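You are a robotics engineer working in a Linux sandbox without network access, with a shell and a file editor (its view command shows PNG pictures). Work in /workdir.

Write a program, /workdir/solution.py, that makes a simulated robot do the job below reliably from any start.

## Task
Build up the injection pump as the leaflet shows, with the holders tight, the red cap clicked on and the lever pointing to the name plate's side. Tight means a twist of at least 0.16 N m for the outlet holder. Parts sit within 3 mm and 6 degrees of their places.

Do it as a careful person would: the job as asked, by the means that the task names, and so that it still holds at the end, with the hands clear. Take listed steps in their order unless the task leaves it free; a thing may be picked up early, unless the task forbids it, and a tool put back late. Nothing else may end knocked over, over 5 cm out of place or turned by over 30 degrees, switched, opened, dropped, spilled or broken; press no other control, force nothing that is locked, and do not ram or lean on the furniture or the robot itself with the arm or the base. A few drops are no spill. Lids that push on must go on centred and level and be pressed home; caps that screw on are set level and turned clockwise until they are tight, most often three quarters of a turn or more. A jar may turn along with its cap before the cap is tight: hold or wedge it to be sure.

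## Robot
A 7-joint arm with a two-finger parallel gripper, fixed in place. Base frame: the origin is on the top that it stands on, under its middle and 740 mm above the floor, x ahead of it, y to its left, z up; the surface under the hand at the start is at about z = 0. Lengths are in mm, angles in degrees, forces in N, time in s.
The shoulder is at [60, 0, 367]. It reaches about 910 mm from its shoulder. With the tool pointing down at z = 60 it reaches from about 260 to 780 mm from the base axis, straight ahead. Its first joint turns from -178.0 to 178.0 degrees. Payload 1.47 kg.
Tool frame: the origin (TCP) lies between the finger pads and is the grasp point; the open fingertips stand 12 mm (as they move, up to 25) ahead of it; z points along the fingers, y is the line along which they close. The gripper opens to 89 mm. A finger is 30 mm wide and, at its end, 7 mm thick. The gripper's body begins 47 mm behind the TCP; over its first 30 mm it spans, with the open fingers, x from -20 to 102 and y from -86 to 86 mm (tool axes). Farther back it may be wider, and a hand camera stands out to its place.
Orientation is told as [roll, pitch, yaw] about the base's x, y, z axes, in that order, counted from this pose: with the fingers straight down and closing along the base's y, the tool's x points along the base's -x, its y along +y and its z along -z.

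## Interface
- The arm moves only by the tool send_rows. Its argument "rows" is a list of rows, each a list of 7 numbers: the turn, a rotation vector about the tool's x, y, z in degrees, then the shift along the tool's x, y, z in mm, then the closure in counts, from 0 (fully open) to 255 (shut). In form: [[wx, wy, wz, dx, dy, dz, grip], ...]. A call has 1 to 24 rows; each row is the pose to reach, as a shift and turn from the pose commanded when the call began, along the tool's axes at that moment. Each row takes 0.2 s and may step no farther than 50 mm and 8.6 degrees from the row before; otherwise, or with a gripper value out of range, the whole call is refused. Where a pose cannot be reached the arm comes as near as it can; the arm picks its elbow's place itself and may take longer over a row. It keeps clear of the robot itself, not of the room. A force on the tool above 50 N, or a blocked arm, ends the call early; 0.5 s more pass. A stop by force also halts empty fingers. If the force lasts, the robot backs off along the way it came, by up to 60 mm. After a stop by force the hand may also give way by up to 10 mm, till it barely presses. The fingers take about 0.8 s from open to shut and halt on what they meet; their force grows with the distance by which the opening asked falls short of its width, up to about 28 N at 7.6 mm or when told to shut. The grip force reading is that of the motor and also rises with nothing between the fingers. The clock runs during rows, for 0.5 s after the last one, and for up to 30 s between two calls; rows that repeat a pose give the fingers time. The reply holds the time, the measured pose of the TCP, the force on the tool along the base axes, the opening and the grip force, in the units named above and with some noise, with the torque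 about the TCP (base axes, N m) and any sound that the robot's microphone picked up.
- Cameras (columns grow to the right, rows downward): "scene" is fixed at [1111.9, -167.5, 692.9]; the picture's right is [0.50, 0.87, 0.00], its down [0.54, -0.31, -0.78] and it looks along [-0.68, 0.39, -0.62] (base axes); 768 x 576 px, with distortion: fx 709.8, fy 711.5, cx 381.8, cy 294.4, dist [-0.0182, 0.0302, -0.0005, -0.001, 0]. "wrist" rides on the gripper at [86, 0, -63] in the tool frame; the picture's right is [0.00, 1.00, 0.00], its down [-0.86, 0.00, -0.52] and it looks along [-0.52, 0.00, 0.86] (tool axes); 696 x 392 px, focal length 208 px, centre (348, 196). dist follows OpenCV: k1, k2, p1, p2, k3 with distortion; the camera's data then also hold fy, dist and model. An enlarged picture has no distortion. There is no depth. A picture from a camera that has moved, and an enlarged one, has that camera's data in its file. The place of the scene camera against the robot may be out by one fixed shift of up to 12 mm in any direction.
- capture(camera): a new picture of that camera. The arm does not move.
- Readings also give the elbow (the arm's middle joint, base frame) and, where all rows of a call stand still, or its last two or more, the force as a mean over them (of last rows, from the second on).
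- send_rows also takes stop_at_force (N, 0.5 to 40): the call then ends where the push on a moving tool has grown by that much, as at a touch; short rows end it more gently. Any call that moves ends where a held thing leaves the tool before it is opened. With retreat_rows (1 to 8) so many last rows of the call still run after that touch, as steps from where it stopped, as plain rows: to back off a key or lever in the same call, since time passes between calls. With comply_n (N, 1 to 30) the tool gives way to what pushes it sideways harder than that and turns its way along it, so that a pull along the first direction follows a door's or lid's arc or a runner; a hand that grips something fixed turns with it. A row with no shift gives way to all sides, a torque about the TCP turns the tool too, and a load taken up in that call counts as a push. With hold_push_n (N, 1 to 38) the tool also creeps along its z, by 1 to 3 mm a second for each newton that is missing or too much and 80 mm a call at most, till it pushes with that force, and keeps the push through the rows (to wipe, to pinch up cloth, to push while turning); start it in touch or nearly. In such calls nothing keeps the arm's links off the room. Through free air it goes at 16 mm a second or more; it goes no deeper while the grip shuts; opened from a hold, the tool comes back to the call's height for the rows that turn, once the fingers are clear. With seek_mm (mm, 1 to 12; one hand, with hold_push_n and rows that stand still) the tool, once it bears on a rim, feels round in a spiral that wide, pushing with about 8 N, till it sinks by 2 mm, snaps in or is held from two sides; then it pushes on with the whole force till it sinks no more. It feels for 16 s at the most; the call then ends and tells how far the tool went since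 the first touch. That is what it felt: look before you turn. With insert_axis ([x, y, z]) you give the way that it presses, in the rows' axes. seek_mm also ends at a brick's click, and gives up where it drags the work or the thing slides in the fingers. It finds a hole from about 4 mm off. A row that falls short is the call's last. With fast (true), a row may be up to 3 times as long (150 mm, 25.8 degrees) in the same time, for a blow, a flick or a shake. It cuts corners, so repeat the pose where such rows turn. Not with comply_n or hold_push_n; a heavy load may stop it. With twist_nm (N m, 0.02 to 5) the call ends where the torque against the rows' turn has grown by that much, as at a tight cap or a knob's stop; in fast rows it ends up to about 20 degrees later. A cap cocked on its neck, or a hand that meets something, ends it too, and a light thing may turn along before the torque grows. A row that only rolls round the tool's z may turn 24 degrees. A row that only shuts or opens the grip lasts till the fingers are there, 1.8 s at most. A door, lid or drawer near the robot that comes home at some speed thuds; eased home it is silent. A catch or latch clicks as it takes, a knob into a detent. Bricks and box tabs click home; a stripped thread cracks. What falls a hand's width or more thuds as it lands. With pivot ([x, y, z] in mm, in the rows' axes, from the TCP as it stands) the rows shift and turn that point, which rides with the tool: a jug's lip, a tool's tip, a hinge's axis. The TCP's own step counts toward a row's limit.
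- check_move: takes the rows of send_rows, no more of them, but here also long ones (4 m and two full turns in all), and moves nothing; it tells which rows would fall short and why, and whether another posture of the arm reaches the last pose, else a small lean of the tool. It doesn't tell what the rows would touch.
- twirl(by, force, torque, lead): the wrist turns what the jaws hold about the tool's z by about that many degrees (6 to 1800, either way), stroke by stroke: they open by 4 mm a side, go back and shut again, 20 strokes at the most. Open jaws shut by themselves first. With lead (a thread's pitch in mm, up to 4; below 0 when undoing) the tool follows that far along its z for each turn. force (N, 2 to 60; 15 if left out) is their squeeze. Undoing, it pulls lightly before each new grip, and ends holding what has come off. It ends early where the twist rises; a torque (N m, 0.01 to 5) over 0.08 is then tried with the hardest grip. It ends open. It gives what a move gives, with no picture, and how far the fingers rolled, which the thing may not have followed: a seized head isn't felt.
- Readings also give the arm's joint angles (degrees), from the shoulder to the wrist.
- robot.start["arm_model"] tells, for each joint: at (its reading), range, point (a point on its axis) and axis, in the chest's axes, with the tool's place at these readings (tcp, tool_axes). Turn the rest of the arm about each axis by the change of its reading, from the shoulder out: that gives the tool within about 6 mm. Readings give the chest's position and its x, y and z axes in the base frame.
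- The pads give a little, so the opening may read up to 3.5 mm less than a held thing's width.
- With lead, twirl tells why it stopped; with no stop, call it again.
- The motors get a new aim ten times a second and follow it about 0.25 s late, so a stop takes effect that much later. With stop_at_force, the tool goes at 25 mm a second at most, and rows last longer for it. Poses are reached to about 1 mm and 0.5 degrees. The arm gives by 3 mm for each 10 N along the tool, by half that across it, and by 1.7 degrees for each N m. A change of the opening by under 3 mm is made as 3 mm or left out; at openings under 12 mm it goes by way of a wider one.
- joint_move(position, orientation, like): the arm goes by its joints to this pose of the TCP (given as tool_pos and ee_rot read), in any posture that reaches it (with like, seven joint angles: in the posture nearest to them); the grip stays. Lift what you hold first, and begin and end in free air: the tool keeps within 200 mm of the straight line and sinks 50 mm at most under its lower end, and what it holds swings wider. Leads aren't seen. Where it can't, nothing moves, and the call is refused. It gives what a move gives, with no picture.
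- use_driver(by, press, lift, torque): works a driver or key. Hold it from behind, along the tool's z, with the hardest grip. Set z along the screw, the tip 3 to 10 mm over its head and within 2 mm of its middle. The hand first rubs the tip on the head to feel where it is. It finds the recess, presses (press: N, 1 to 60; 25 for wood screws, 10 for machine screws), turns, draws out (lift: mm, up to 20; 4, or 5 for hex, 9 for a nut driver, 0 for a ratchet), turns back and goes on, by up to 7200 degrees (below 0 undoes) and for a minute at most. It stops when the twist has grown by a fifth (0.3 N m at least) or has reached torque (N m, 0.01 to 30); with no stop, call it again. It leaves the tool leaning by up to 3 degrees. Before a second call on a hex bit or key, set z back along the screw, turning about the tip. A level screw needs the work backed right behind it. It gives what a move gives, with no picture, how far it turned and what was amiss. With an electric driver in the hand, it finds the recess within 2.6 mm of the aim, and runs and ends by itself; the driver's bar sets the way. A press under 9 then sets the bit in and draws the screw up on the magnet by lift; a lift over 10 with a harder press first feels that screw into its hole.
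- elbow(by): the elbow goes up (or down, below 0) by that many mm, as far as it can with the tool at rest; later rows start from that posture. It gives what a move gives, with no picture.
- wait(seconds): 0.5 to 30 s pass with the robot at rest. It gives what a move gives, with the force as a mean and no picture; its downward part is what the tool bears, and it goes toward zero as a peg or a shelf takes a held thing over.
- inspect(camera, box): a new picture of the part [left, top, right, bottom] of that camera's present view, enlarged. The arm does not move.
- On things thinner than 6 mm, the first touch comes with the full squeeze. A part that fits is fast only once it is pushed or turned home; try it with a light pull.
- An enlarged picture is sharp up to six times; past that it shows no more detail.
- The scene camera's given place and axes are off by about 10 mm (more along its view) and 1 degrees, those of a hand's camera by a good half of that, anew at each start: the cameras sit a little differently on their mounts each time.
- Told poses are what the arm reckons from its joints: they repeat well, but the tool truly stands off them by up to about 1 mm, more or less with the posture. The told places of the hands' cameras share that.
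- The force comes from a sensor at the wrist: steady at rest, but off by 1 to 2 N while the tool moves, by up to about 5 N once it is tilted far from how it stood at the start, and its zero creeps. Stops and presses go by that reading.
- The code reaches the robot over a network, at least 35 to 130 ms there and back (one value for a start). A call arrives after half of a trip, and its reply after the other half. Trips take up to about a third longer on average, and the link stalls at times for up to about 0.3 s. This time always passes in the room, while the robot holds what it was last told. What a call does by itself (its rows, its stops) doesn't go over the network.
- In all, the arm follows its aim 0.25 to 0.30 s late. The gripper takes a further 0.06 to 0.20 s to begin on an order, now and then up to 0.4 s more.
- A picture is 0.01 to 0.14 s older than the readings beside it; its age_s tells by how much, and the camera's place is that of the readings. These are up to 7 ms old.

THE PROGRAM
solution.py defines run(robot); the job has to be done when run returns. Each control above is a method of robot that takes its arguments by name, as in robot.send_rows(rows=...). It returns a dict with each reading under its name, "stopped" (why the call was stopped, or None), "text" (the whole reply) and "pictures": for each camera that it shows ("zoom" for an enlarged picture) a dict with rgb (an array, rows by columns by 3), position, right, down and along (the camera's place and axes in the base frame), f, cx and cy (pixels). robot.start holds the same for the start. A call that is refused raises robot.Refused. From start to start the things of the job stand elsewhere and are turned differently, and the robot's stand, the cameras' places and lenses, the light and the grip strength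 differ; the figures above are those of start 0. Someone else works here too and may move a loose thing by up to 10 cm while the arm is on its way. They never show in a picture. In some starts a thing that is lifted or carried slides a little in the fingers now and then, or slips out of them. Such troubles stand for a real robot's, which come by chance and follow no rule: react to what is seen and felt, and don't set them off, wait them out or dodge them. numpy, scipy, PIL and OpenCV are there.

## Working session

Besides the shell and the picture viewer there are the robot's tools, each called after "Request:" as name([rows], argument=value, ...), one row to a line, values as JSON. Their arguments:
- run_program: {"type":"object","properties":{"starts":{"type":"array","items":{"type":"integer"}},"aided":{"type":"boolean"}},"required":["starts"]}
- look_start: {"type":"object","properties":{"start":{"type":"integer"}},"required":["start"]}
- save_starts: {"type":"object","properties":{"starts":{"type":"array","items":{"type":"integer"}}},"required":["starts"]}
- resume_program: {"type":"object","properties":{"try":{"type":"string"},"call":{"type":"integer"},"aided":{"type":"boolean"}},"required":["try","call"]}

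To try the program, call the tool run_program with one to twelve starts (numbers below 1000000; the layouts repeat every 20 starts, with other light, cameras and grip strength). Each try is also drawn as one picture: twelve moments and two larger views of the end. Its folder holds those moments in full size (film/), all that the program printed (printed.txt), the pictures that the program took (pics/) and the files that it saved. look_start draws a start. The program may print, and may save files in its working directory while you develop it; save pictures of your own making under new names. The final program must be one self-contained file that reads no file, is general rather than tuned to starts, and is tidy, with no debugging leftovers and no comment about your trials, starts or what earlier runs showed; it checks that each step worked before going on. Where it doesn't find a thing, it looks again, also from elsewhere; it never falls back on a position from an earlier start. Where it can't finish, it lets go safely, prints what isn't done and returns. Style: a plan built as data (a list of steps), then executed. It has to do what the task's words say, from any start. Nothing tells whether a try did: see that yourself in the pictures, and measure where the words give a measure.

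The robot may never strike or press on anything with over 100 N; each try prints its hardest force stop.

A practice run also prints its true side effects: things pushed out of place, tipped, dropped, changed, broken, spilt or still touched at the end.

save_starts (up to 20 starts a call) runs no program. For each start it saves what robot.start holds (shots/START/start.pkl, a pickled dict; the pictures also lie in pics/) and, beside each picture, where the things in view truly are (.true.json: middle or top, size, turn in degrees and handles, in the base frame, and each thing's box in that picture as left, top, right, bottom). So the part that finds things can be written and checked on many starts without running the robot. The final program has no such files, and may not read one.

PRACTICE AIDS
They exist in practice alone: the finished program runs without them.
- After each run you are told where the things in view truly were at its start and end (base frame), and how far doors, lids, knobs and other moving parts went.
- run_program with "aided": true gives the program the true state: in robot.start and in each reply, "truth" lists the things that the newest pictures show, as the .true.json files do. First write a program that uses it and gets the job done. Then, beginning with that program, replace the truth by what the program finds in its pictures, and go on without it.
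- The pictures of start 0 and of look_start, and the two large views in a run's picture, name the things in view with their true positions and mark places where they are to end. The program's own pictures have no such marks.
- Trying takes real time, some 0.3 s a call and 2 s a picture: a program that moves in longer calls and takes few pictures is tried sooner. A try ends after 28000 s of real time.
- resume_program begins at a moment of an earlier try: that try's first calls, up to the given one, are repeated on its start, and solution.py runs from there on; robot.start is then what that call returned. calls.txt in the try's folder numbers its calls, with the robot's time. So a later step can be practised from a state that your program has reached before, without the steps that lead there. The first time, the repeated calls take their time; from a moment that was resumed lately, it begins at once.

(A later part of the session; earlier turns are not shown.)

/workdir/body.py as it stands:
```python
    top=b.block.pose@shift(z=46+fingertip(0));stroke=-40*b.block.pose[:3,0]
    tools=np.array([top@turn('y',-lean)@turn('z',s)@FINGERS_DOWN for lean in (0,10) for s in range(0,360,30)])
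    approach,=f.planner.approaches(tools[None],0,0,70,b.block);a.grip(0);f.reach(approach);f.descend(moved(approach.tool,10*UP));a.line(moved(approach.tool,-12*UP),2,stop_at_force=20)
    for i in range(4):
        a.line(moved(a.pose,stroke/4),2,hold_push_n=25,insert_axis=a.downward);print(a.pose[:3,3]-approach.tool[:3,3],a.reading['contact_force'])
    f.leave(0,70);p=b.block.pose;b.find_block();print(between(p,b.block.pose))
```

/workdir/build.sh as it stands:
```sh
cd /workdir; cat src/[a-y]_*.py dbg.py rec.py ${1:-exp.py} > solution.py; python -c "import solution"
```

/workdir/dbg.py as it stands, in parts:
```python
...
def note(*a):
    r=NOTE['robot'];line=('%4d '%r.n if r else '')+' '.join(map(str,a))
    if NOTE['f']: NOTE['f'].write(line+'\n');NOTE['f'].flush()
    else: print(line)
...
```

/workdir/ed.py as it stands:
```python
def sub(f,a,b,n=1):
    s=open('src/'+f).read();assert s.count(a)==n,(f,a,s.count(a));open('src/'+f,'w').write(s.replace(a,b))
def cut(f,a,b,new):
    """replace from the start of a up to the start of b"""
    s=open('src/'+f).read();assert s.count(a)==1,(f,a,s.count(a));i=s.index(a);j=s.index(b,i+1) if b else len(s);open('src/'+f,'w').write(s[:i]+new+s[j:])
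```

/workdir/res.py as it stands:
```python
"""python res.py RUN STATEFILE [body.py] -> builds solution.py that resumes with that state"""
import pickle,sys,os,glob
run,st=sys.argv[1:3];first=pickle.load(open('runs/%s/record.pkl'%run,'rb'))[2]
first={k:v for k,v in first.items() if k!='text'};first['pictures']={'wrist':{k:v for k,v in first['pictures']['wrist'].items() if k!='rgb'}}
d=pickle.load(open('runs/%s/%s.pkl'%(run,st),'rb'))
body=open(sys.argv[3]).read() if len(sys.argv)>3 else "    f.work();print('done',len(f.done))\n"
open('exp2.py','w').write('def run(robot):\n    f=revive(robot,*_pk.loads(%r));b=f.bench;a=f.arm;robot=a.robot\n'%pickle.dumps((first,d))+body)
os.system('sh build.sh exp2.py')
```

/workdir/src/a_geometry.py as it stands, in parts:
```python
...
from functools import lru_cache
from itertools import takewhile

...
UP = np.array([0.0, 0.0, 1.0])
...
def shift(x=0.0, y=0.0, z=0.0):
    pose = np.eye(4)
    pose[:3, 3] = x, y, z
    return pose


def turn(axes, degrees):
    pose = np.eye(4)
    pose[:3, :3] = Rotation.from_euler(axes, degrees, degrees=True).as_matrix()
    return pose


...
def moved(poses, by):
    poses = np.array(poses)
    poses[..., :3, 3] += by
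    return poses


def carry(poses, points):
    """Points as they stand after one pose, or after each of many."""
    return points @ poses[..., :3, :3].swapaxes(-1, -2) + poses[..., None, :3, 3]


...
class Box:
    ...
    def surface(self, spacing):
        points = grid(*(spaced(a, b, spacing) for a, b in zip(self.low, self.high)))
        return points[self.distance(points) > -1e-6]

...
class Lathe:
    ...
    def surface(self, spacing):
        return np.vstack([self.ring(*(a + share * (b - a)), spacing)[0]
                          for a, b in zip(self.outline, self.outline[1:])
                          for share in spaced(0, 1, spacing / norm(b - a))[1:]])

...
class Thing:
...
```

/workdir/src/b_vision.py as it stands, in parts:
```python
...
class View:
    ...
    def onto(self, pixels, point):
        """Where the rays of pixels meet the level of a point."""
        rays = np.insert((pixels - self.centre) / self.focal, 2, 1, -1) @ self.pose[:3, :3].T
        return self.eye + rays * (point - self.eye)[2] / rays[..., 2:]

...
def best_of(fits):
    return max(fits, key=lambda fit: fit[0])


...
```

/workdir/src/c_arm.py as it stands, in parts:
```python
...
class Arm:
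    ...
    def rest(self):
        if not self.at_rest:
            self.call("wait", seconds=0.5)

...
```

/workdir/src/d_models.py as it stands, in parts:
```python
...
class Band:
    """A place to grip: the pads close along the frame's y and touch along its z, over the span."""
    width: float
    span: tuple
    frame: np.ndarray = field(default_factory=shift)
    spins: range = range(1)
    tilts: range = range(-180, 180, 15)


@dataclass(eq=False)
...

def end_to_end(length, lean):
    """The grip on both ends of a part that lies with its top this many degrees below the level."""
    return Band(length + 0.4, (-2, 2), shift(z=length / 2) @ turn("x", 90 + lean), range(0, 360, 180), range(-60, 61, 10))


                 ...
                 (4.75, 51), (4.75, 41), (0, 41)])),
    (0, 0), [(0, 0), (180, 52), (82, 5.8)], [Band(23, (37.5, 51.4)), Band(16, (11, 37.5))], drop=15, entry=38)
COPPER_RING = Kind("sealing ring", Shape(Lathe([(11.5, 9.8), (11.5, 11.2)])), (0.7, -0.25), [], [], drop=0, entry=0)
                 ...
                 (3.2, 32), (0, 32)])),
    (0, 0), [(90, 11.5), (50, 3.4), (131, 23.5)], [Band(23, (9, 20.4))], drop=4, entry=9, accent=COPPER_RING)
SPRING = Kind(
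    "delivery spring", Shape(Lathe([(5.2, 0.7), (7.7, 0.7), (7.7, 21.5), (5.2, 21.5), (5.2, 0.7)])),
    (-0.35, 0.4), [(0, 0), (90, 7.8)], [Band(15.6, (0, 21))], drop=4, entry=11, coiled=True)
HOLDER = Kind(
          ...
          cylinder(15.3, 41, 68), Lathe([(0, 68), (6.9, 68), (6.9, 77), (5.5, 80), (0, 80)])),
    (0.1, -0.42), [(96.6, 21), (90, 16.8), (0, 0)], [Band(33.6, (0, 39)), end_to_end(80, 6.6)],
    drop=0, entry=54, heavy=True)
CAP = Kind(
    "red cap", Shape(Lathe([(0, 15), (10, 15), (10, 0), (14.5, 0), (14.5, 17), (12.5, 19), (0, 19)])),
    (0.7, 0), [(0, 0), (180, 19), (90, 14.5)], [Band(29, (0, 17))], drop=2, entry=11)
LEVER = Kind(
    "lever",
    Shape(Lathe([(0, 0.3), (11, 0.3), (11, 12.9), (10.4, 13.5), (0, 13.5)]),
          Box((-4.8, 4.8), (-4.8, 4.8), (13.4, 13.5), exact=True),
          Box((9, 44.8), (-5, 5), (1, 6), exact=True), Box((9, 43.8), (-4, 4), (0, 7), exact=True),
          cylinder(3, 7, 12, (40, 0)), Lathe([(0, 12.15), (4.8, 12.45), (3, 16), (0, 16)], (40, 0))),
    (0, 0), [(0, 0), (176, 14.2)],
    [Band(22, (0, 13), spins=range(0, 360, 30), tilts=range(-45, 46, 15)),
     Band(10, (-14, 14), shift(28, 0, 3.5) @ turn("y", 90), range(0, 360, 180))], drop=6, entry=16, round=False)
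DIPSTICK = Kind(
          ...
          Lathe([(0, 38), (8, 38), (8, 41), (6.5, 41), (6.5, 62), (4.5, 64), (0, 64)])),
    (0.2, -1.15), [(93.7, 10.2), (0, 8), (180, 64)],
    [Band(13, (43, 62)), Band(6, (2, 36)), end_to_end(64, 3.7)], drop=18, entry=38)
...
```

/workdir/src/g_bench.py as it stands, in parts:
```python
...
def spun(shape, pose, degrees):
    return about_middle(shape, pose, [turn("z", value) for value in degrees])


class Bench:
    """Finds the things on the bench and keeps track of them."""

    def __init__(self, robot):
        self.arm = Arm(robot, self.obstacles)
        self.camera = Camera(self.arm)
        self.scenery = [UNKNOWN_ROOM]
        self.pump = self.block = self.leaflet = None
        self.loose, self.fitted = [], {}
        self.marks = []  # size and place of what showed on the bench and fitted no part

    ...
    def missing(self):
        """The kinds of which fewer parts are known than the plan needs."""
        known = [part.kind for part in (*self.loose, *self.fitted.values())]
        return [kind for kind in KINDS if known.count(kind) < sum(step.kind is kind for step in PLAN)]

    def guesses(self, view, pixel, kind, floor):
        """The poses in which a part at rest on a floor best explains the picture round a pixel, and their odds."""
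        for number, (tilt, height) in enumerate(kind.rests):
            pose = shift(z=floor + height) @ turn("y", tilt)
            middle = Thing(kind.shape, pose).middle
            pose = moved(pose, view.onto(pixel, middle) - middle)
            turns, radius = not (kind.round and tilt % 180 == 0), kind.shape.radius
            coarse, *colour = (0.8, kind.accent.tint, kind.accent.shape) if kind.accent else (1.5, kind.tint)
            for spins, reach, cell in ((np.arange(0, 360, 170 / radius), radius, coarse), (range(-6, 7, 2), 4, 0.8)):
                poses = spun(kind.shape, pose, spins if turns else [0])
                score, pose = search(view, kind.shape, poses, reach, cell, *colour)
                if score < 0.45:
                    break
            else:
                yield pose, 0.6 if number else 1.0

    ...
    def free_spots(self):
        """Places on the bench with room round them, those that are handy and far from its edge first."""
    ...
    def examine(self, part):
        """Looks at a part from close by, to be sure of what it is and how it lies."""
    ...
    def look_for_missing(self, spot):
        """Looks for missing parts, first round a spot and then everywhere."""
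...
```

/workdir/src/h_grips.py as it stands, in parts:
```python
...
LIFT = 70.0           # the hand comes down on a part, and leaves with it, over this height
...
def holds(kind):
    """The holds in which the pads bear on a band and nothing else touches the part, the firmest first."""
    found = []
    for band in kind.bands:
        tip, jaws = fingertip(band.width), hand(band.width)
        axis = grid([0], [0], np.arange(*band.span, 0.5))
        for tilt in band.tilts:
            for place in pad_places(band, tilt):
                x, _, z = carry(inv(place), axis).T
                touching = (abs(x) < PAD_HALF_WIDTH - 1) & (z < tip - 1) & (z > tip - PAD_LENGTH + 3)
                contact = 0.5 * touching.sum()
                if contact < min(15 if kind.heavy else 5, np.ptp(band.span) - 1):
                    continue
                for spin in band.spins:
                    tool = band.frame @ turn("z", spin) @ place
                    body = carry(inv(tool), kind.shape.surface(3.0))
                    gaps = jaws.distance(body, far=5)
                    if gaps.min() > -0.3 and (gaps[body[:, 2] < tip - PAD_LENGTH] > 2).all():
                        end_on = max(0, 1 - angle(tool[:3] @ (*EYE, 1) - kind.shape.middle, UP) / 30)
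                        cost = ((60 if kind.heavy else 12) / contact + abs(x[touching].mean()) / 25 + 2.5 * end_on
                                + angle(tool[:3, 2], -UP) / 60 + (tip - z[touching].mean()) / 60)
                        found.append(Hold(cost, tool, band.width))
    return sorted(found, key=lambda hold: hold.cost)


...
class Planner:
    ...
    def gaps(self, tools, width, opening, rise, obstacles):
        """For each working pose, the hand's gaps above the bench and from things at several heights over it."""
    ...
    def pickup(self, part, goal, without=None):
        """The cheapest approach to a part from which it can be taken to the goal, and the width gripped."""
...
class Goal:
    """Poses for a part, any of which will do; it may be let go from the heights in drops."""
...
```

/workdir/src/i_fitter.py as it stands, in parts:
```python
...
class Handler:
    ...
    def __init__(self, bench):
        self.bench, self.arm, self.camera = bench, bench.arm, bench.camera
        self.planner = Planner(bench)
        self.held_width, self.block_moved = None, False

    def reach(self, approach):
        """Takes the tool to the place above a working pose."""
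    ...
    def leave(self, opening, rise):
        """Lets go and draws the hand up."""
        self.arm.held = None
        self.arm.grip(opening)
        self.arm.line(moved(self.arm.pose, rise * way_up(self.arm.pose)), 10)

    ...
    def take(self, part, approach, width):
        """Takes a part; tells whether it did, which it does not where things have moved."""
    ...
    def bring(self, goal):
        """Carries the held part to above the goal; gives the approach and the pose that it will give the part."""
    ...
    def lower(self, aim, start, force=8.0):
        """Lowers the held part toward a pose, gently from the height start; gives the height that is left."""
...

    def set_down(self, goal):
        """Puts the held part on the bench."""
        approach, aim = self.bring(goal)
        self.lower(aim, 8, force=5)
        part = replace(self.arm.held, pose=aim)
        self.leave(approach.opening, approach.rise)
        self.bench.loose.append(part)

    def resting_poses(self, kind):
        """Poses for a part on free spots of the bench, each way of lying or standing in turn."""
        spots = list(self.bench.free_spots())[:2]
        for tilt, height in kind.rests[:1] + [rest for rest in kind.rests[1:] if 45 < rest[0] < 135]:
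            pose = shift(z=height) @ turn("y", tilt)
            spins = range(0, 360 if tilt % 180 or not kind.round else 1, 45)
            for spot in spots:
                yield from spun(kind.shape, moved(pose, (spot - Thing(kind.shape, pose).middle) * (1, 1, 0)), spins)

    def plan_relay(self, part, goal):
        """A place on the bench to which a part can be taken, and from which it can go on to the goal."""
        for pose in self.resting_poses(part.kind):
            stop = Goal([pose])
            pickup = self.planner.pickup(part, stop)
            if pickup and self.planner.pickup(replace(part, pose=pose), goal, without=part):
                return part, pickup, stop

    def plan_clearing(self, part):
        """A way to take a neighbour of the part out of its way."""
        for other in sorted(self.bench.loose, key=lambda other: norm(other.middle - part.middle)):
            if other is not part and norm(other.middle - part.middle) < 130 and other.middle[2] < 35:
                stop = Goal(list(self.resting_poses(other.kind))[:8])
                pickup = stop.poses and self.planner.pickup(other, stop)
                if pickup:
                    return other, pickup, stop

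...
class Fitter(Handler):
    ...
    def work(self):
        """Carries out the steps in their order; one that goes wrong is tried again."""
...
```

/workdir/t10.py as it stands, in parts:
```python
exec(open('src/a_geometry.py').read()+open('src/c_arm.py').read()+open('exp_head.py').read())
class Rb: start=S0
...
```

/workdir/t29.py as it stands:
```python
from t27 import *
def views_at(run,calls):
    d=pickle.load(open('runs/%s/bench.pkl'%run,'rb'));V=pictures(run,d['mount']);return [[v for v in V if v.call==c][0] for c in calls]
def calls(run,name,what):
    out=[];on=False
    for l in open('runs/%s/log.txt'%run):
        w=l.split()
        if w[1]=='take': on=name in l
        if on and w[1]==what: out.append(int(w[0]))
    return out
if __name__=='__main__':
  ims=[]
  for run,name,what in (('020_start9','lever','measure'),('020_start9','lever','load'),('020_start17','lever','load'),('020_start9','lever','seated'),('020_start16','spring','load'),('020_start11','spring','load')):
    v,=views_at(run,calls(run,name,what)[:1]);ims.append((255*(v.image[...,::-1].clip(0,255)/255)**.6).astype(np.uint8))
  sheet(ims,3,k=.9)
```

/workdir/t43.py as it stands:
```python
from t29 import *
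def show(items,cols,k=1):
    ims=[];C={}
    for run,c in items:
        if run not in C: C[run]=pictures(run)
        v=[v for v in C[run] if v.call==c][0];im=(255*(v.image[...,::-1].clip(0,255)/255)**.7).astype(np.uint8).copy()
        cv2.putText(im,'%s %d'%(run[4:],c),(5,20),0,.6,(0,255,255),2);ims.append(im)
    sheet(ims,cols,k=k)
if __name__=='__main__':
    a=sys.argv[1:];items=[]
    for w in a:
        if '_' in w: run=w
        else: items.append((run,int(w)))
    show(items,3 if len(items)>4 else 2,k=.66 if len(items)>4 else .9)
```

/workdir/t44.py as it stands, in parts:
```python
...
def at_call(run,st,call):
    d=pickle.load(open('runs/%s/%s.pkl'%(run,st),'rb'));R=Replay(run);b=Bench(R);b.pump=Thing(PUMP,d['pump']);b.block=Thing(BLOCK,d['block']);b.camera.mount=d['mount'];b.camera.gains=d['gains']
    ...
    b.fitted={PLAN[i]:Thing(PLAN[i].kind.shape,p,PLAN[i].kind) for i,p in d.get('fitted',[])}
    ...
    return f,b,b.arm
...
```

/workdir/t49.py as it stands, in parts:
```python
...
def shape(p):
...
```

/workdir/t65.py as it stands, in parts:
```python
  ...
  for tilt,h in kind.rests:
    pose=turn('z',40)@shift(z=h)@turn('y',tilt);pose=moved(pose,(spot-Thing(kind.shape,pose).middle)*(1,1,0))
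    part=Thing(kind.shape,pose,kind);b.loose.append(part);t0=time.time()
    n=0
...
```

```bash
cd /workdir; cat t20.py | head -40; grep -n "rests" src/*.py *.py | grep -v "^solution\|^exp2" | cut -c1-170; cat t27.py | head -40
```

```text
from dev import *
for run in sorted(glob.glob('runs/01[45]_*%s/calib.pkl'%(sys.argv[1] if len(sys.argv)>1 else ''))):
    run=run.split('/')[1];i=int(run.split('start')[1]);m,P=pickle.load(open('runs/%s/calib.pkl'%run,'rb'));VV=pictures(run,m);V=VV[-13:-1]
    b=Bench(Replay(run));b.pump=Thing(PUMP,P);B=trueblock(i);b.block=Thing(BLOCK,B);b.loose=[Thing(k.shape,B@p,k) for k,p in STATIONS]
    view=VV[-1];feet = [P @ shift(x, y) @ SHEET_LEAN for x, y in grid(range(-50, 111, 40), range(90, 211, 30))]
    _, pose = best_of(search(view, SHEET, spun(SHEET, foot, range(-14, 15, 2)), 25, 4.0) for foot in feet)
    sc, pose = search(view, SHEET, spun(SHEET, pose, range(-2, 3)), 12, 3.0)
    b.scenery=[Thing(SHEET_AND_PROP,pose),Thing(NEIGHBOUR,P)]
    pts=carry(P,grid(range(-100,150,5),range(-170,-65,5),[0]))[None];w=np.median(V[4].colours(pts)[V[4].shows(pts)],0);t=time.time();LOG.clear()
    for v,spot in zip(V,carry(P,SURVEY_SPOTS)):
        v.image=(v.image*w.mean()/w).astype(np.float32);setpose(b,v);b.scan(v,spot,135)
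    print(run,'%.2f'%sc,compare(b.loose,i),'%.0fs'%(time.time()-t),len({id(l[0]) for l in LOG}))
    pickle.dump(dict(pump=P,block=B,sheet=pose,loose=[(KINDS.index(p.kind),p.pose) for p in b.loose]),open('my/bench%d.pkl'%(i%20),'wb'))
    if len(sys.argv)>1: print('   ',' '.join('%s %.2f/%.2f'%(l[1].kind.name[-4:],l[2].edges,l[2].colour) for l in LOG if l[1] in b.loose))
    if len(sys.argv)>1:
        for pt,p,s,c,w in LOG:
            if s.edges>.3: print(pt.round(),p.kind.name,p.middle.round(),'tilt %.0f sh %.2f len %.0f e %.2f c %.2f'%(angle(p.pose[:3,2],UP),s.shown,s.length,s.edges,s.colour),c,'%.0f'%w,'*'*(p in b.loose))
src/d_models.py:54:    rests: list          # tilt and origin's height of each way in which it lies or stands
src/g_bench.py:132:        for number, (tilt, height) in enumerate(kind.rests):
src/i_fitter.py:112:        for tilt, height in kind.rests[:1] + [rest for rest in kind.rests[1:] if 45 < rest[0] < 135]:
t22.py:8:    tilt,h=kind.rests[0];p=shift(z=h)@turn('y',tilt);p=moved(p,(t['centre']-Thing(kind.shape,p).middle)*[1,1,0])
t65.py:9:  for tilt,h in kind.rests:
from dev import *
def restore(run):
    d=pickle.load(open('runs/%s/bench.pkl'%run,'rb'));b=Bench(Replay(run));b.pump=Thing(PUMP,d['pump']);b.block=Thing(BLOCK,d['block']);b.camera.mount=d['mount']
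    b.scenery=[Thing(SHEET_AND_PROP,d['sheet']),Thing(NEIGHBOUR,d['pump'])];b.loose=[Thing(KINDS[k].shape,p,KINDS[k]) for k,p in d['loose']]
    V=pictures(run,d['mount'])
    for v in V: v.image=(v.image*d['gains']).astype(np.float32)
    return b,V
if __name__=='__main__':
  ims=[]
  for run,pt in (('018_start3',(239,-363,10)),('018_start6',(642,-51,26))):
    b,V=restore(run);pt=np.array(pt,float);b.loose=[p for p in b.loose if norm(p.middle-pt)>12]
    for v in V:
        if 42<v.call<80 and v.shows(pt[None],30)[0]:
            setpose(b,v);LOG.clear();r=b.identify(v,pt);print(run,v.call,'slant %.0f'%angle(v.eye-pt,UP),[('%s %.0f e%.2f l%.0f c%.2f w%.0f'%(p.kind.name[-5:],angle(p.pose[:3,2],UP),s.edges,s.length,s.colour,w)) for _,p,s,c,w in LOG])
            u=v.project(pt).astype(int);im=overlay(v,[r] if r else [],k=3);im=np.pad(im,((200,200),(200,200),(0,0)));ims.append(im[3*u[1]+50:3*u[1]+350,3*u[0]+50:3*u[0]+350])
  sheet(ims,6)
```

```bash
cd /workdir; cat > e1.py <<'E'
from ed import *
sub('d_models.py',"""    rests: list          # tilt and origin's height of each way in which it lies or stands
""","""    rests: list          # its pose in each way in which it lies or stands, the usual one first
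""")
sub('d_models.py',"""

def end_to_end(length, lean):""","""
    def shows_turn(self, rest):
        \"\"\"Whether it looks different at this rest once it is turned on the spot.\"\"\"
        return not self.round or abs(rest[2, 2]) < 0.999


def resting(tilt, height, roll=0):
    return shift(z=height) @ turn("xy", (roll, tilt))


def end_to_end(length, lean):""")
sub('d_models.py',"""    (0, 0), [(0, 0), (180, 52), (82, 5.8)], [Band(23, (37.5, 51.4)), Band(16, (11, 37.5))], drop=15, entry=38)""",
"""    (0, 0), [resting(0, 0), resting(180, 52), resting(82, 5.8)],
    [Band(23, (37.5, 51.4)), Band(16, (11, 37.5))], drop=15, entry=38)""")
sub('d_models.py',"""    (0, 0), [(90, 11.5), (50, 3.4), (131, 23.5)], [Band(23, (9, 20.4))], drop=4, entry=9, accent=COPPER_RING)""",
"""    (0, 0), [resting(90, 11.5), resting(50, 3.4), resting(131, 23.5)],
    [Band(23, (9, 20.4))], drop=4, entry=9, accent=COPPER_RING)""")
sub('d_models.py',"[(0, 0), (90, 7.8)], [Band(15.6","[resting(0, 0), resting(90, 7.8)], [Band(15.6")
sub('d_models.py',"""[(96.6, 21), (90, 16.8), (0, 0)], [Band(33.6, (0, 39)), end_to_end(80, 6.6)],
    drop=0""","""[resting(96.6, 21), resting(90, 16.8), resting(0, 0)],
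    [Band(33.6, (0, 39)), end_to_end(80, 6.6)], drop=0""")
sub('d_models.py',"[(0, 0), (180, 19), (90, 14.5)]","[resting(0, 0), resting(180, 19), resting(90, 14.5)]")
sub('d_models.py',"[(0, 0), (176, 14.2)],","[resting(0, 0), resting(176, 14.2), resting(7.8, 11, roll=90), resting(7.8, 11, roll=-90)],")
sub('d_models.py',"""turn("y", 90), range(0, 360, 180))], drop=6, entry=16, round=False)""","""turn("y", 90), range(0, 360, 180)),
     Band(56, (1, 12), shift(16.9) @ turn("z", 90), range(0, 360, 180))], drop=6, entry=16, round=False)""")
sub('d_models.py',"[(93.7, 10.2), (0, 8), (180, 64)]","[resting(93.7, 10.2), resting(0, 8), resting(180, 64)]")
cut('g_bench.py',"        for number, (tilt, height) in enumerate(kind.rests):","            coarse, *colour","""        for number, rest in enumerate(kind.rests):
            pose, radius = moved(rest, floor * UP), kind.shape.radius
            middle = Thing(kind.shape, pose).middle
            pose = moved(pose, view.onto(pixel, middle) - middle)
""")
sub('g_bench.py',"spins if turns else [0])","spins if kind.shows_turn(rest) else [0])")
cut('i_fitter.py',"        for tilt, height in kind.rests[:1]","            for spot in spots:","""        for pose in kind.rests[:1] + [rest for rest in kind.rests[1:] if abs(rest[2, 2]) < 0.7]:
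            spins = range(0, 360 if kind.shows_turn(pose) else 1, 45)
""")
E
python e1.py; sh build.sh; sed -i "s/for tilt,h in kind.rests:/for tilt,r in enumerate(kind.rests):/; s/pose=turn('z',40)@shift(z=h)@turn('y',tilt)/pose=turn('z',40)@r/" t65.py; OMP_NUM_THREADS=1 timeout 570 python t65.py lever 2>&1 | cut -c1-200
```

```text
[291.77 -64.54   0.02]
lever 3720 3.0
   rest 0 free 290 direct 4.3 1.0
   rest 1 free 231 NONE 51.3
   rest 2 free 0 NONE 8.2
   rest 3 free 0 NONE 8.1
```

```bash
cd /workdir; cat > e1.py <<'E'
from ed import *
sub('d_models.py',"""Band(56, (1, 12), shift(16.9) @ turn("z", 90), range(0, 360, 180))]""","""Band(56.6, (1, 12), shift(16.9), (-97, -83, 83, 97))]""")
sub('d_models.py',"    spins: range = range(1)","    spins: tuple = (0,)")
E
python e1.py; sh build.sh;  OMP_NUM_THREADS=1 timeout 570 python t65.py lever 2>&1 | cut -c1-200
```

```text
[291.77 -64.54   0.02]
lever 4864 3.7
   rest 0 free 338 direct 4.3 1.1
   rest 1 free 255 NONE 58.9
   rest 2 free 63 direct 6.9 1.1
   rest 3 free 63 NONE 59.0
```

```bash
cd /workdir; cat > t66.py <<'E'
from t44 import *
f,b,a=at_call('035_start313','state179',179)
P=f.planner;kind=LEVER;w=56.6
hs=[x for x in holds(kind) if x.width==w];tools=np.array([x.tool for x in hs]);print(len(hs))
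ok=[P.gaps(r@tools,w,round(w+5),LIFT,[]).min(0) for r in kind.rests]
ang=np.round(np.degrees(np.arctan2(tools[:,1,2],-tools[:,2,2]))/15)*15
for i,o in enumerate(ok): print(i,{int(t):round(float(o[ang==t].max()),1) for t in sorted(set(ang)) if o[ang==t].max()>.8})
for i,j in ((0,2),(0,3),(1,2),(1,3)): m=np.minimum(ok[i],ok[j]);print(i,j,np.sort(m)[-6:].round(1),ang[np.argsort(m)[-6:]])
E
OMP_NUM_THREADS=1 python t66.py
```

```text
2288
0 {-60: 3.0, -45: 3.0, -30: 3.0, -15: 5.0, 0: 5.0, 15: 5.0, 30: 3.0, 45: 3.0, 60: 3.0}
1 {-180: 2.6, -165: 2.6, -150: 2.6, -120: 2.6, 120: 2.6, 150: 2.6, 165: 2.6, 180: 2.6}
2 {-150: 4.7, -105: 3.2, -90: 4.7, -75: 3.2, -30: 4.7}
3 {30: 4.7, 75: 3.2, 90: 4.7, 105: 3.2, 150: 4.7}
0 2 [0. 0. 0. 0. 0. 0.] [120. 120. 165. 165. 120. 165.]
0 3 [0. 0. 0. 0. 0. 0.] [-150. -150. -165. -165. -165. -165.]
1 2 [0. 0. 0. 0. 0. 0.] [30. 30. 60. 15. 60. 15.]
1 3 [0. 0. 0. 0. 0. 0.] [-75. -75. -15. -15. -15. -15.]
```

```bash
cd /workdir; cat > e1.py <<'E'
from ed import *
cut('i_fitter.py',"    def set_down(self, goal):","    def resting_poses",'''    def set_down(self, goal):
        """Puts the held part on the bench and looks how it has come to rest."""
        approach, aim = self.bring(goal)
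        self.lower(aim, 8, force=5)
        part = self.arm.held
        self.leave(approach.opening, approach.rise)
        part.pose = moved(aim, -carry(aim, part.shape.surface())[:, 2].min() * UP)
        self.bench.loose.append(part)
        self.bench.examine(part)

''')
cut('i_fitter.py',"        for pose in self.resting_poses(part.kind):\n            stop = Goal([pose])","            pickup = self.planner.pickup(part, stop)","""        for drops, pose in product(((0,), (7, 13)), self.resting_poses(part.kind)):
            stop = Goal([pose], drops)
""")
sub('a_geometry.py',"from itertools import takewhile","from itertools import product, takewhile")
E
python e1.py; sh build.sh;  OMP_NUM_THREADS=1 timeout 570 python t65.py lever 2>&1 | cut -c1-200
```

```text
[291.77 -64.54   0.02]
lever 4864 3.5
   rest 0 free 338 direct 4.3 1.1
   rest 1 free 255 NONE 132.4
   rest 2 free 63 direct 6.9 1.1
   rest 3 free 63 NONE 127.1
```

```bash
cd /workdir; cat >> t66.py <<'E'
print()
for d in (7,13,20):
  up=[P.gaps(moved(r,d*UP)@tools,w,round(w+5),LIFT,[]).min(0) for r in kind.rests]
  for i,j in ((2,0),(3,0),(1,2),(1,3)): m=np.minimum(ok[i],up[j]);print(d,i,j,np.sort(m)[-6:].round(1),ang[np.argsort(m)[-6:]],[round(float(tools[k][2,0]),2) for k in np.argsort(m)[-6:]])
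E
OMP_NUM_THREADS=1 python t66.py
```

```text
2288
0 {-60: 3.0, -45: 3.0, -30: 3.0, -15: 5.0, 0: 5.0, 15: 5.0, 30: 3.0, 45: 3.0, 60: 3.0}
1 {-180: 2.6, -165: 2.6, -150: 2.6, -120: 2.6, 120: 2.6, 150: 2.6, 165: 2.6, 180: 2.6}
2 {-150: 4.7, -105: 3.2, -90: 4.7, -75: 3.2, -30: 4.7}
3 {30: 4.7, 75: 3.2, 90: 4.7, 105: 3.2, 150: 4.7}
0 2 [0. 0. 0. 0. 0. 0.] [120. 120. 165. 165. 120. 165.]
0 3 [0. 0. 0. 0. 0. 0.] [-150. -150. -165. -165. -165. -165.]
1 2 [0. 0. 0. 0. 0. 0.] [30. 30. 60. 15. 60. 15.]
1 3 [0. 0. 0. 0. 0. 0.] [-75. -75. -15. -15. -15. -15.]

7 2 0 [0. 0. 0. 0. 0. 0.] [ 15.  15. 165.  15.  15. 165.] [-0.26, 0.26, 0.26, -0.26, 0.26, -0.26]
7 3 0 [0. 0. 0. 0. 0. 0.] [-150.  -15.  -15.  -15.  -15. -165.] [-0.5, -0.26, 0.26, -0.26, 0.26, -0.26]
7 1 2 [0. 0. 0. 0. 0. 0.] [15. 15. 15. 15. 15. 15.] [-0.26, 0.26, 0.26, -0.26, 0.26, -0.26]
7 1 3 [0. 0. 0. 0. 0. 0.] [-30.  30. -75. -75. -75. -75.] [-0.5, -0.5, 0.97, 0.97, -0.97, -0.97]
13 2 0 [0.  0.  0.  1.2 3.2 4.7] [165.  45.  30. -30. -30. -30.] [-0.26, -0.71, -0.5, -0.5, -0.5, -0.5]
13 3 0 [0.  0.  0.  1.2 3.2 4.7] [-165. -165. -135.   30.   30.   30.] [0.26, 0.26, 0.71, -0.5, -0.5, -0.5]
13 1 2 [0.  0.  0.  0.  0.  2.6] [  75.   60.   60.  -60.   60. -120.] [-0.97, 0.87, 0.87, -0.87, -0.87, -0.87]
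13 1 3 [0.  0.  0.  0.  0.  2.6] [ 75. -30. -30.  75. -60. 120.] [-0.97, 0.5, 0.5, -0.97, -0.87, -0.87]
20 2 0 [0.  1.2 1.2 1.2 3.2 4.7] [105. -75. -75. -30. -30. -30.] [0.97, 0.97, 0.97, -0.5, -0.5, -0.5]
20 3 0 [0.  1.2 1.2 1.2 3.2 4.7] [-165.   75.   75.   30.   30.   30.] [0.26, 0.97, 0.97, -0.5, -0.5, -0.5]
20 1 2 [0.  0.  0.  2.2 2.6 2.6] [ -75.   30.   75. -150. -120. -120.] [-0.97, -0.5, -0.97, 0.5, -0.87, -0.87]
20 1 3 [0.  0.  0.  2.2 2.6 2.6] [-60.  60.  60. 150. 120. 120.] [-0.87, -0.87, -0.87, 0.5, -0.87, -0.87]
```

```bash
cd /workdir; cat > e1.py <<'E'
from ed import *
cut('i_fitter.py',"    def resting_poses(self, kind):","    def plan_clearing",'''    def resting_poses(self, kind, *others):
        """Poses for a part on free spots of the bench, each way of lying or standing in turn."""
        spots = list(self.bench.free_spots())[:2]
        for pose in [kind.rests[0], *(rest for rest in kind.rests[1:] if abs(rest[2, 2]) < 0.7), *others]:
            spins = range(0, 360 if kind.shows_turn(pose) else 1, 45)
            for spot in spots:
                yield from spun(kind.shape, moved(pose, (spot - Thing(kind.shape, pose).middle) * (1, 1, 0)), spins)

    def plan_relay(self, part, goal):
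        """A place on the bench to take a part to: one from which it can go on to the goal, else a more upright one."""
        moves = []
        for drops, pose in product(((0,), (7, 13)), self.resting_poses(part.kind, grounded(part.shape, part.pose))):
            stop = Goal([pose], drops)
            if pickup := self.planner.pickup(part, stop):
                if self.planner.pickup(replace(part, pose=pose), goal, without=part):
                    return part, pickup, stop
                moves.append((pose[2, 2] - max(drops) / 40 + self.chance.uniform(0, 0.2), (part, pickup, stop)))
        return best_of(moves)[1] if moves else None

''')
sub('i_fitter.py',"part.pose = moved(aim, -carry(aim, part.shape.surface())[:, 2].min() * UP)","part.pose = grounded(part.shape, aim)")
sub('i_fitter.py',"""        self.held_width, self.block_moved = None, False
""","""        self.held_width, self.block_moved = None, False
        self.chance = np.random.default_rng(0)
""")
sub('g_bench.py',"""

class Bench:""","""

def grounded(shape, pose):
    return moved(pose, -carry(pose, shape.surface())[:, 2].min() * UP)


class Bench:""")
E
python e1.py; sh build.sh; grep -E "== (lever|red cap)" runs/033_start3{00,08,12,16}/log.txt; cat body2.py
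```

```text
runs/033_start300/log.txt: 479 == lever t=1077
runs/033_start300/log.txt: 513 == red cap t=1125
runs/033_start308/log.txt: 453 == lever t=988
runs/033_start308/log.txt: 475 == red cap t=1020
runs/033_start312/log.txt: 465 == lever t=1026
runs/033_start312/log.txt: 486 == red cap t=1058
runs/033_start316/log.txt: 475 == lever t=1064
runs/033_start316/log.txt: 496 == red cap t=1095
    step=f.next_step();kind, seat = step.kind, b.pump.pose @ step.seat
    try: f.fetch(kind,Goal([seat], sorted({0, kind.drop / 2, kind.drop}), kind.entry + 22))
    except Trouble as t: print(t)
    print(''.join(l[:170]+'\n' for l in open('log.txt').read().split('\n')))
```

```bash
cd /workdir; cat > body4.py <<'E'
    def flip(kind,tilts):
      for _ in range(3):
        part=[p for p in b.loose if p.kind is kind][0]
        if part.pose[2,2]<-.5: break
        poses=[grounded(kind.shape,moved(turn('z',s)@turn('y',t),spot)) for t in tilts for s in range(0,360,45) for spot in list(b.free_spots())[:1]]
        stop=Goal(poses,(5,20,35));pk=f.planner.pickup(part,stop)
        if not pk:
            stop=Goal(list(f.resting_poses(kind))[:8]);pk=f.planner.pickup(part,stop)
        f.take(part,*pk);f.set_down(stop)
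        if b.missing(): b.look_for_missing(stop.poses[0][:3,3])
    flip(LEVER,(115,-115));flip(CAP,(125,))
    f.work();print('done',len(f.done))
E
python res.py 033_start308 state453 body4.py
```

```text
(no output)
```

Request:
resume_program(try="033_start308", call=453)

```text
start 308: the program ran to its end; ended at 1430 s after 269 calls; force stops 0; side effects: none; picture: runs/036_start308/film.png
truly, at the start (base frame, mm): pumping element middle [531.0, 327.0, 26.0], turned 155.0 degrees; delivery valve middle [590.0, 275.0, 53.0], turned 0.0 degrees; delivery spring middle [590.0, 225.0, 57.0], turned 0.0 degrees; pumping element middle [727.0, 390.0, 26.0], turned 35.0 degrees; delivery valve middle [640.0, 275.0, 53.0], turned 0.0 degrees; delivery spring middle [640.0, 225.0, 57.0], turned 0.0 degrees; pumping element middle [719.0, 85.0, 26.0], turned -130.0 degrees; delivery valve middle [690.0, 275.0, 53.0], turned 0.0 degrees; delivery spring middle [690.0, 225.0, 57.0], turned 0.0 degrees; dipstick middle [576.0, 151.0, 40.0], turned 54.0 degrees; speed lever middle [521.0, 121.0, 8.0], turned 9.0 degrees; outlet holder middle [396.0, 156.0, 17.0], turned -17.0 degrees; outlet holder middle [298.0, 193.0, 17.0], turned -110.0 degrees; outlet holder middle [403.0, 12.0, 17.0], turned -135.0 degrees; breather cap middle [332.0, 78.0, 10.0], turned 101.0 degrees; leaflet middle [384.0, 475.0, 133.0], turned 1.0 degrees
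truly, at the end (base frame, mm): dipstick middle [228.0, 275.0, 60.0], turned -126.0 degrees; speed lever middle [468.0, 235.0, 79.0], turned 1.0 degrees; outlet holder middle [282.0, 275.0, 133.0], turned -86.0 degrees; outlet holder middle [398.0, 275.0, 133.0], turned -71.0 degrees; outlet holder middle [340.0, 275.0, 133.0], turned -89.0 degrees; breather cap middle [468.0, 295.0, 81.0], turned 64.0 degrees; pump parts block middle [640.0, 250.0, 27.0], turned 0.0 degrees; leaflet middle [384.0, 475.0, 133.0], turned 1.0 degrees; pump nut middle [55.0, 250.0, 90.0], turned 0.0 degrees; pump end plate middle [-5.0, 250.0, 81.0], turned 0.0 degrees
done 15
```

```bash
cd /workdir; grep -vE " pump |seated" runs/036_start308/log.txt | cut -c1-150
```

```text
   5 measure 0.81 [-0.14 -0.39  0.3  -0.23 -0.02 -0.6 ]
   8 grip 56.6 57.2 [ 0.25 -0.1   0.29 -0.   -0.18 -0.03]
   9 bring 0.8 tilt 0 [ -10.   18.    6.  139.   -5.   23. -128.]
  12 load [0.82 0.82] [-1.06  0.06  0.34 -0.47 -0.08 -0.39]
  17 lower  [ 0.09 -0.06  0.57] [-0.4, -0.6, -0.1]
  22 examine lever [479. -26.   8.] 0 -> ('lever', '0', array([0.4, 0.1, 0.1]))
  26 measure 0.85 [ 0.85  0.23  0.31 -0.05  0.4   0.43]
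  29 grip 22 22.0 [ 0.12 -0.04 -0.37  0.06  0.35  0.06]
  30 bring 5.0 tilt 85 [ -17.   69.   10.   71.   34.  114. -150.]
  30 refused [  7.  32.  -0. 113. -21.  61. -24.] [ -17.   69.   10.   71.   34.  114. -150.]
  34 load [0.58 0.58] [-0.41  0.38  0.53  0.29  0.33 -0.47]
  38 lower  [ 0.53  0.37 -0.36] [0.9, -0.2, 0.4]
  43 examine lever [459. 114.  27.] 115 -> None
  49 examine lever [485.  83.   8.] 0 -> ('lever', '0', array([-1. , -1.9, -0. ]))
  53 measure 0.49 [ 1.43 -0.1  -0.02 -0.25 -0.37 -4.82]
  61 grip 22 22.0 [-0.04  0.54  0.13 -0.16  0.17  0.11]
  62 bring 5.0 tilt 85 [ -51.   59.   13.   93.   43.   98. -152.]
  66 load [0.45 0.45] [-0.34  0.34  0.8   0.37 -0.91 -1.13]
  71 lower  [ 0.03 -0.7   1.  ] [1.0, 0.8, 0.3]
  76 examine lever [478. -66.  27.] 115 -> None
  82 examine lever [475. -99.   8.] 0 -> ('lever', '0', array([0.3, 0.1, 0. ]))
  86 measure 0.94 [ 0.38 -0.46 -0.17 -0.18 -0.22 -3.99]
  93 grip 29 28.8 [-0.35 -0.4   0.53  0.17 -0.22  0.18]
  94 bring 0.7 tilt 0 [  8.  18.  -1. 139.   1.  23. -84.]
  97 load [0.91 0.91] [ 0.29 -0.76 -0.12 -0.21 -0.05  0.  ]
 100 lower  [-0.09 -0.23  0.21] [-0.2, -0.5, -0.5]
 105 examine red cap [479.  54.  10.] 0 -> ('red cap', '0', array([-0.1,  0.3, -0.1]))
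 109 measure 0.95 [ 0.02 -0.1  -0.14 -0.11  0.1  -0.  ]
 114 grip 29 28.8 [-0.22  0.26 -0.01  0.06  0.24 -0.1 ]
 115 bring 1.0 tilt 0 [  18.   18.    0.  139.   -1.   23. -131.]
 118 load [0.9 0.9] [ 0.3  -0.58 -0.13 -0.18 -0.03 -0.  ]
 123 lower  [ 0.01  0.38 -0.15] [-0.7, -0.5, -0.4]
 128 examine red cap [459. 134.  10.] 0 -> ('red cap', '0', array([-0.2,  0.4, -0.1]))
 132 measure 0.94 [-0.32 -0.17 -0.14 -0.12  0.03 -0.01]
 137 grip 29 28.8 [ 0.11 -0.45 -0.12 -0.05 -0.04 -0.2 ]
 138 bring 1.0 tilt 0 [   4.   26.    0.  126.   -0.   28. -131.]
 141 load [0.92 0.92] [ 0.57  0.03 -0.17 -0.01 -0.24  0.  ]
 145 lower  [ 0.32  0.56 -0.18] [-0.2, -0.3, -0.3]
 150 examine red cap [539.  34.  10.] 0 -> ('red cap', '0', array([-0.3,  0.9, -0.1]))
 150 == lever t=1266
 150 take lever [476. -99.   8.] direct cost 3.5 tilt 0/0 w57
 154 measure 0.75 [-0.13 -0.08  0.42 -0.29 -0.04  0.04]
 163 grip 56.6 57.2 [-0.39 -0.72  0.41 -0.2  -0.06  0.04]
 164 bring 1.1 tilt 0 [  17.   19.   12.  128.   -8.   33. -151.]
 167 load [0.76 0.76] [-0.98 -0.57  0.16 -0.23 -0.15 -0.51]
 170 lower  [-0.32 -0.03  0.44] [-0.3, -0.4, -0.7]
 175 == red cap t=1304
 175 take red cap [539.  35.   9.] direct cost 2.9 tilt 0/0 w29
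 179 measure 0.92 [ 0.29 -0.02 -0.18 -0.1  -0.02 -2.  ]
 182 grip 29 28.8 [ 0.12 -0.21  0.14  0.16 -0.16 -0.3 ]
 183 bring 1.1 tilt 0 [ 29.  24.   7. 121.  -5.  35. -20.]
 187 load [0.94 0.94] [0.16 0.25 0.04 0.05 0.06 0.  ]
 190 lower stopped in row 9: the force on [0.72 0.79 3.82] [-0.1, -0.2, 0.6]
 191 seek stopped in row 6: it sank and bears again, or is held from two sides; the commanded pose is now the measured one [-0.41 -0.74  0.33]
 193 load [0.89 0.89] [-0.17  0.1   1.08 -0.68 -1.02 -0.01]
 210 press [ 0.18  0.69 -1.57] [-12.9, -9.7, 29.9] False snap
 215 == dipstick t=1363
 215 take dipstick [577. 151.  40.] direct cost 2.5 tilt 1/0 w13
 219 measure 0.84 [-0.81 -0.04 -0.12  0.27  0.12  0.04]
 228 grip 13 12.8 [-0.19  0.35  0.1  -0.29  0.02 -0.14]
 229 bring 1.0 tilt 0 [  59.   -8.    0.  158.   -0.   30. -121.]
 234 load [0.71 0.71] [ 0.77 -0.62  0.22 -0.17 -0.16 -0.  ]
 237 lower  [-0.43  0.27  0.69] [-0.5, -0.9, 2.2]
```

```bash
cd /workdir; cat > e1.py <<'E'
from ed import *
sub('d_models.py',"""    tilts: range = range(-180, 180, 15)
""","""    tilts: range = range(-180, 180, 15)
    price: float = 0.0  # for a grip that is less sure than it looks
""")
sub('d_models.py',"(-97, -83, 83, 97))]","(-97, -83, 83, 97), price=4)]")
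sub('h_grips.py',"+ (tip - z[touching].mean()) / 60)","+ (tip - z[touching].mean()) / 60 + band.price)")
E
python e1.py; cat > body4.py <<'E'
    def flip(kind):
      for _ in range(7):
        part=[p for p in b.loose if p.kind is kind][0]
        if part.pose[2,2]<-.5: break
        spot=list(b.free_spots())[0];pk=None
        for r in (kind.rests[2:] if part.pose[2,2]>.7 else kind.rests[1:2])+[grounded(kind.shape,part.pose)]:
          if not pk:
            spins=range(0,360,45) if abs(r[2,2]-part.pose[2,2])>.3 else [f.chance.uniform(0,360)]
            stop=Goal(list(spun(kind.shape,moved(r,(spot-Thing(kind.shape,r).middle)*(1,1,0)),spins)),(0,7,13));pk=f.planner.pickup(part,stop)
        note('flip to',r[2,2])
        f.take(part,*pk);f.set_down(stop)
        if b.missing(): b.look_for_missing(stop.poses[0][:3,3])
    flip(LEVER);flip(CAP)
    f.work();print('done',len(f.done))
E
python res.py 033_start308 state453 body4.py
```

```text
(no output)
```

Request:
resume_program(try="033_start308", call=453)

```text
start 308: the program crashed; ended at 1100 s after 59 calls; force stops 0; side effects: none; picture: runs/037_start308/film.png
truly, at the start (base frame, mm): pumping element middle [531.0, 327.0, 26.0], turned 155.0 degrees; delivery valve middle [590.0, 275.0, 53.0], turned 0.0 degrees; delivery spring middle [590.0, 225.0, 57.0], turned 0.0 degrees; pumping element middle [727.0, 390.0, 26.0], turned 35.0 degrees; delivery valve middle [640.0, 275.0, 53.0], turned 0.0 degrees; delivery spring middle [640.0, 225.0, 57.0], turned 0.0 degrees; pumping element middle [719.0, 85.0, 26.0], turned -130.0 degrees; delivery valve middle [690.0, 275.0, 53.0], turned 0.0 degrees; delivery spring middle [690.0, 225.0, 57.0], turned 0.0 degrees; dipstick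 middle [576.0, 151.0, 40.0], turned 54.0 degrees; speed lever middle [521.0, 121.0, 8.0], turned 9.0 degrees; outlet holder middle [396.0, 156.0, 17.0], turned -17.0 degrees; outlet holder middle [298.0, 193.0, 17.0], turned -110.0 degrees; outlet holder middle [403.0, 12.0, 17.0], turned -135.0 degrees; breather cap middle [332.0, 78.0, 10.0], turned 101.0 degrees; leaflet middle [384.0, 475.0, 133.0], turned 1.0 degrees
truly, at the end (base frame, mm): dipstick middle [576.0, 151.0, 40.0], turned 54.0 degrees; speed lever middle [461.0, 115.0, 7.0], turned 133.0 degrees; outlet holder middle [282.0, 275.0, 133.0], turned -86.0 degrees; outlet holder middle [398.0, 275.0, 133.0], turned -71.0 degrees; outlet holder middle [340.0, 275.0, 133.0], turned -89.0 degrees; breather cap middle [332.0, 78.0, 10.0], turned 101.0 degrees; pump parts block middle [640.0, 250.0, 27.0], turned 0.0 degrees; leaflet middle [384.0, 475.0, 133.0], turned 1.0 degrees
Traceback (most recent call last):
  File "solution.py", line 2055, in run
    flip(LEVER);flip(CAP)
    ~~~~^^^^^^^
  File "solution.py", line 2053, in flip
    f.take(part,*pk);f.set_down(stop)
                     ~~~~~~~~~~^^^^^^
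  File "solution.py", line 1692, in set_down
    approach, aim = self.bring(goal)
                    ~~~~~~~~~~^^^^^^
  File "solution.py", line 1662, in bring
    planned = arm.held.pose
              ^^^^^^^^^^^^^
AttributeError: 'NoneType' object has no attribute 'pose'
```

```bash
cd /workdir; grep -vE " pump |seated" runs/037_start308/log.txt | cut -c1-150
```

```text
   1 flip to 0.9999995924775211
   8 measure 0.85 [-0.08 -0.57  0.19 -0.03  0.08 -0.09]
  11 grip 56.6 57.2 [ 0.28 -0.2  -0.06 -0.15 -0.14 -0.06]
  12 bring 2.7 tilt 30 [  30.   26.  -42.  160.  -31.  -36. -152.]
  16 load [0.62 0.62] [-0.55 -0.13 -0.13 -0.58 -0.02  0.06]
  18 lower  [ 0.31 -0.13 -0.06] [-0.5, 0.0, -0.8]
  23 examine lever [479. -26.   9.] 90 -> ('lever', '90', array([-5.3,  3.3,  0. ]))
  23 flip to -0.0013517507278829172
  27 measure 0.72 [-0.61 -0.25 -0.5  -0.51 -0.59 -0.06]
  33 grip 56.6 57.2 [-0.09  0.22 -0.23 -0.24 -0.21 -0.04]
  34 bring 3.0 tilt 30 [  0.  28.   4. 120.  25.  54.  22.]
  38 load [0.65 0.65] [-0.38 -0.42 -0.07 -0.82 -0.31 -0.37]
  43 lower  [ 0.34 -0.1   0.97] [0.1, -0.4, -0.4]
  48 examine lever [459. 114.  10.] 176 -> ('lever', '0', array([ 3.2, -1. , -1.8]))
  48 flip to 0.9999929764456069
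  53 measure 0.33 [-0.76  0.18  0.03 -0.05 -0.06 -4.19]
  59 examine lever [461. 115.   8.] 0 -> ('lever', '0', array([-1.4,  0.8,  0. ]))
```

```bash
cd /workdir; python t43.py 037_start308 23 48 53 59
```

```text
(no output)
```

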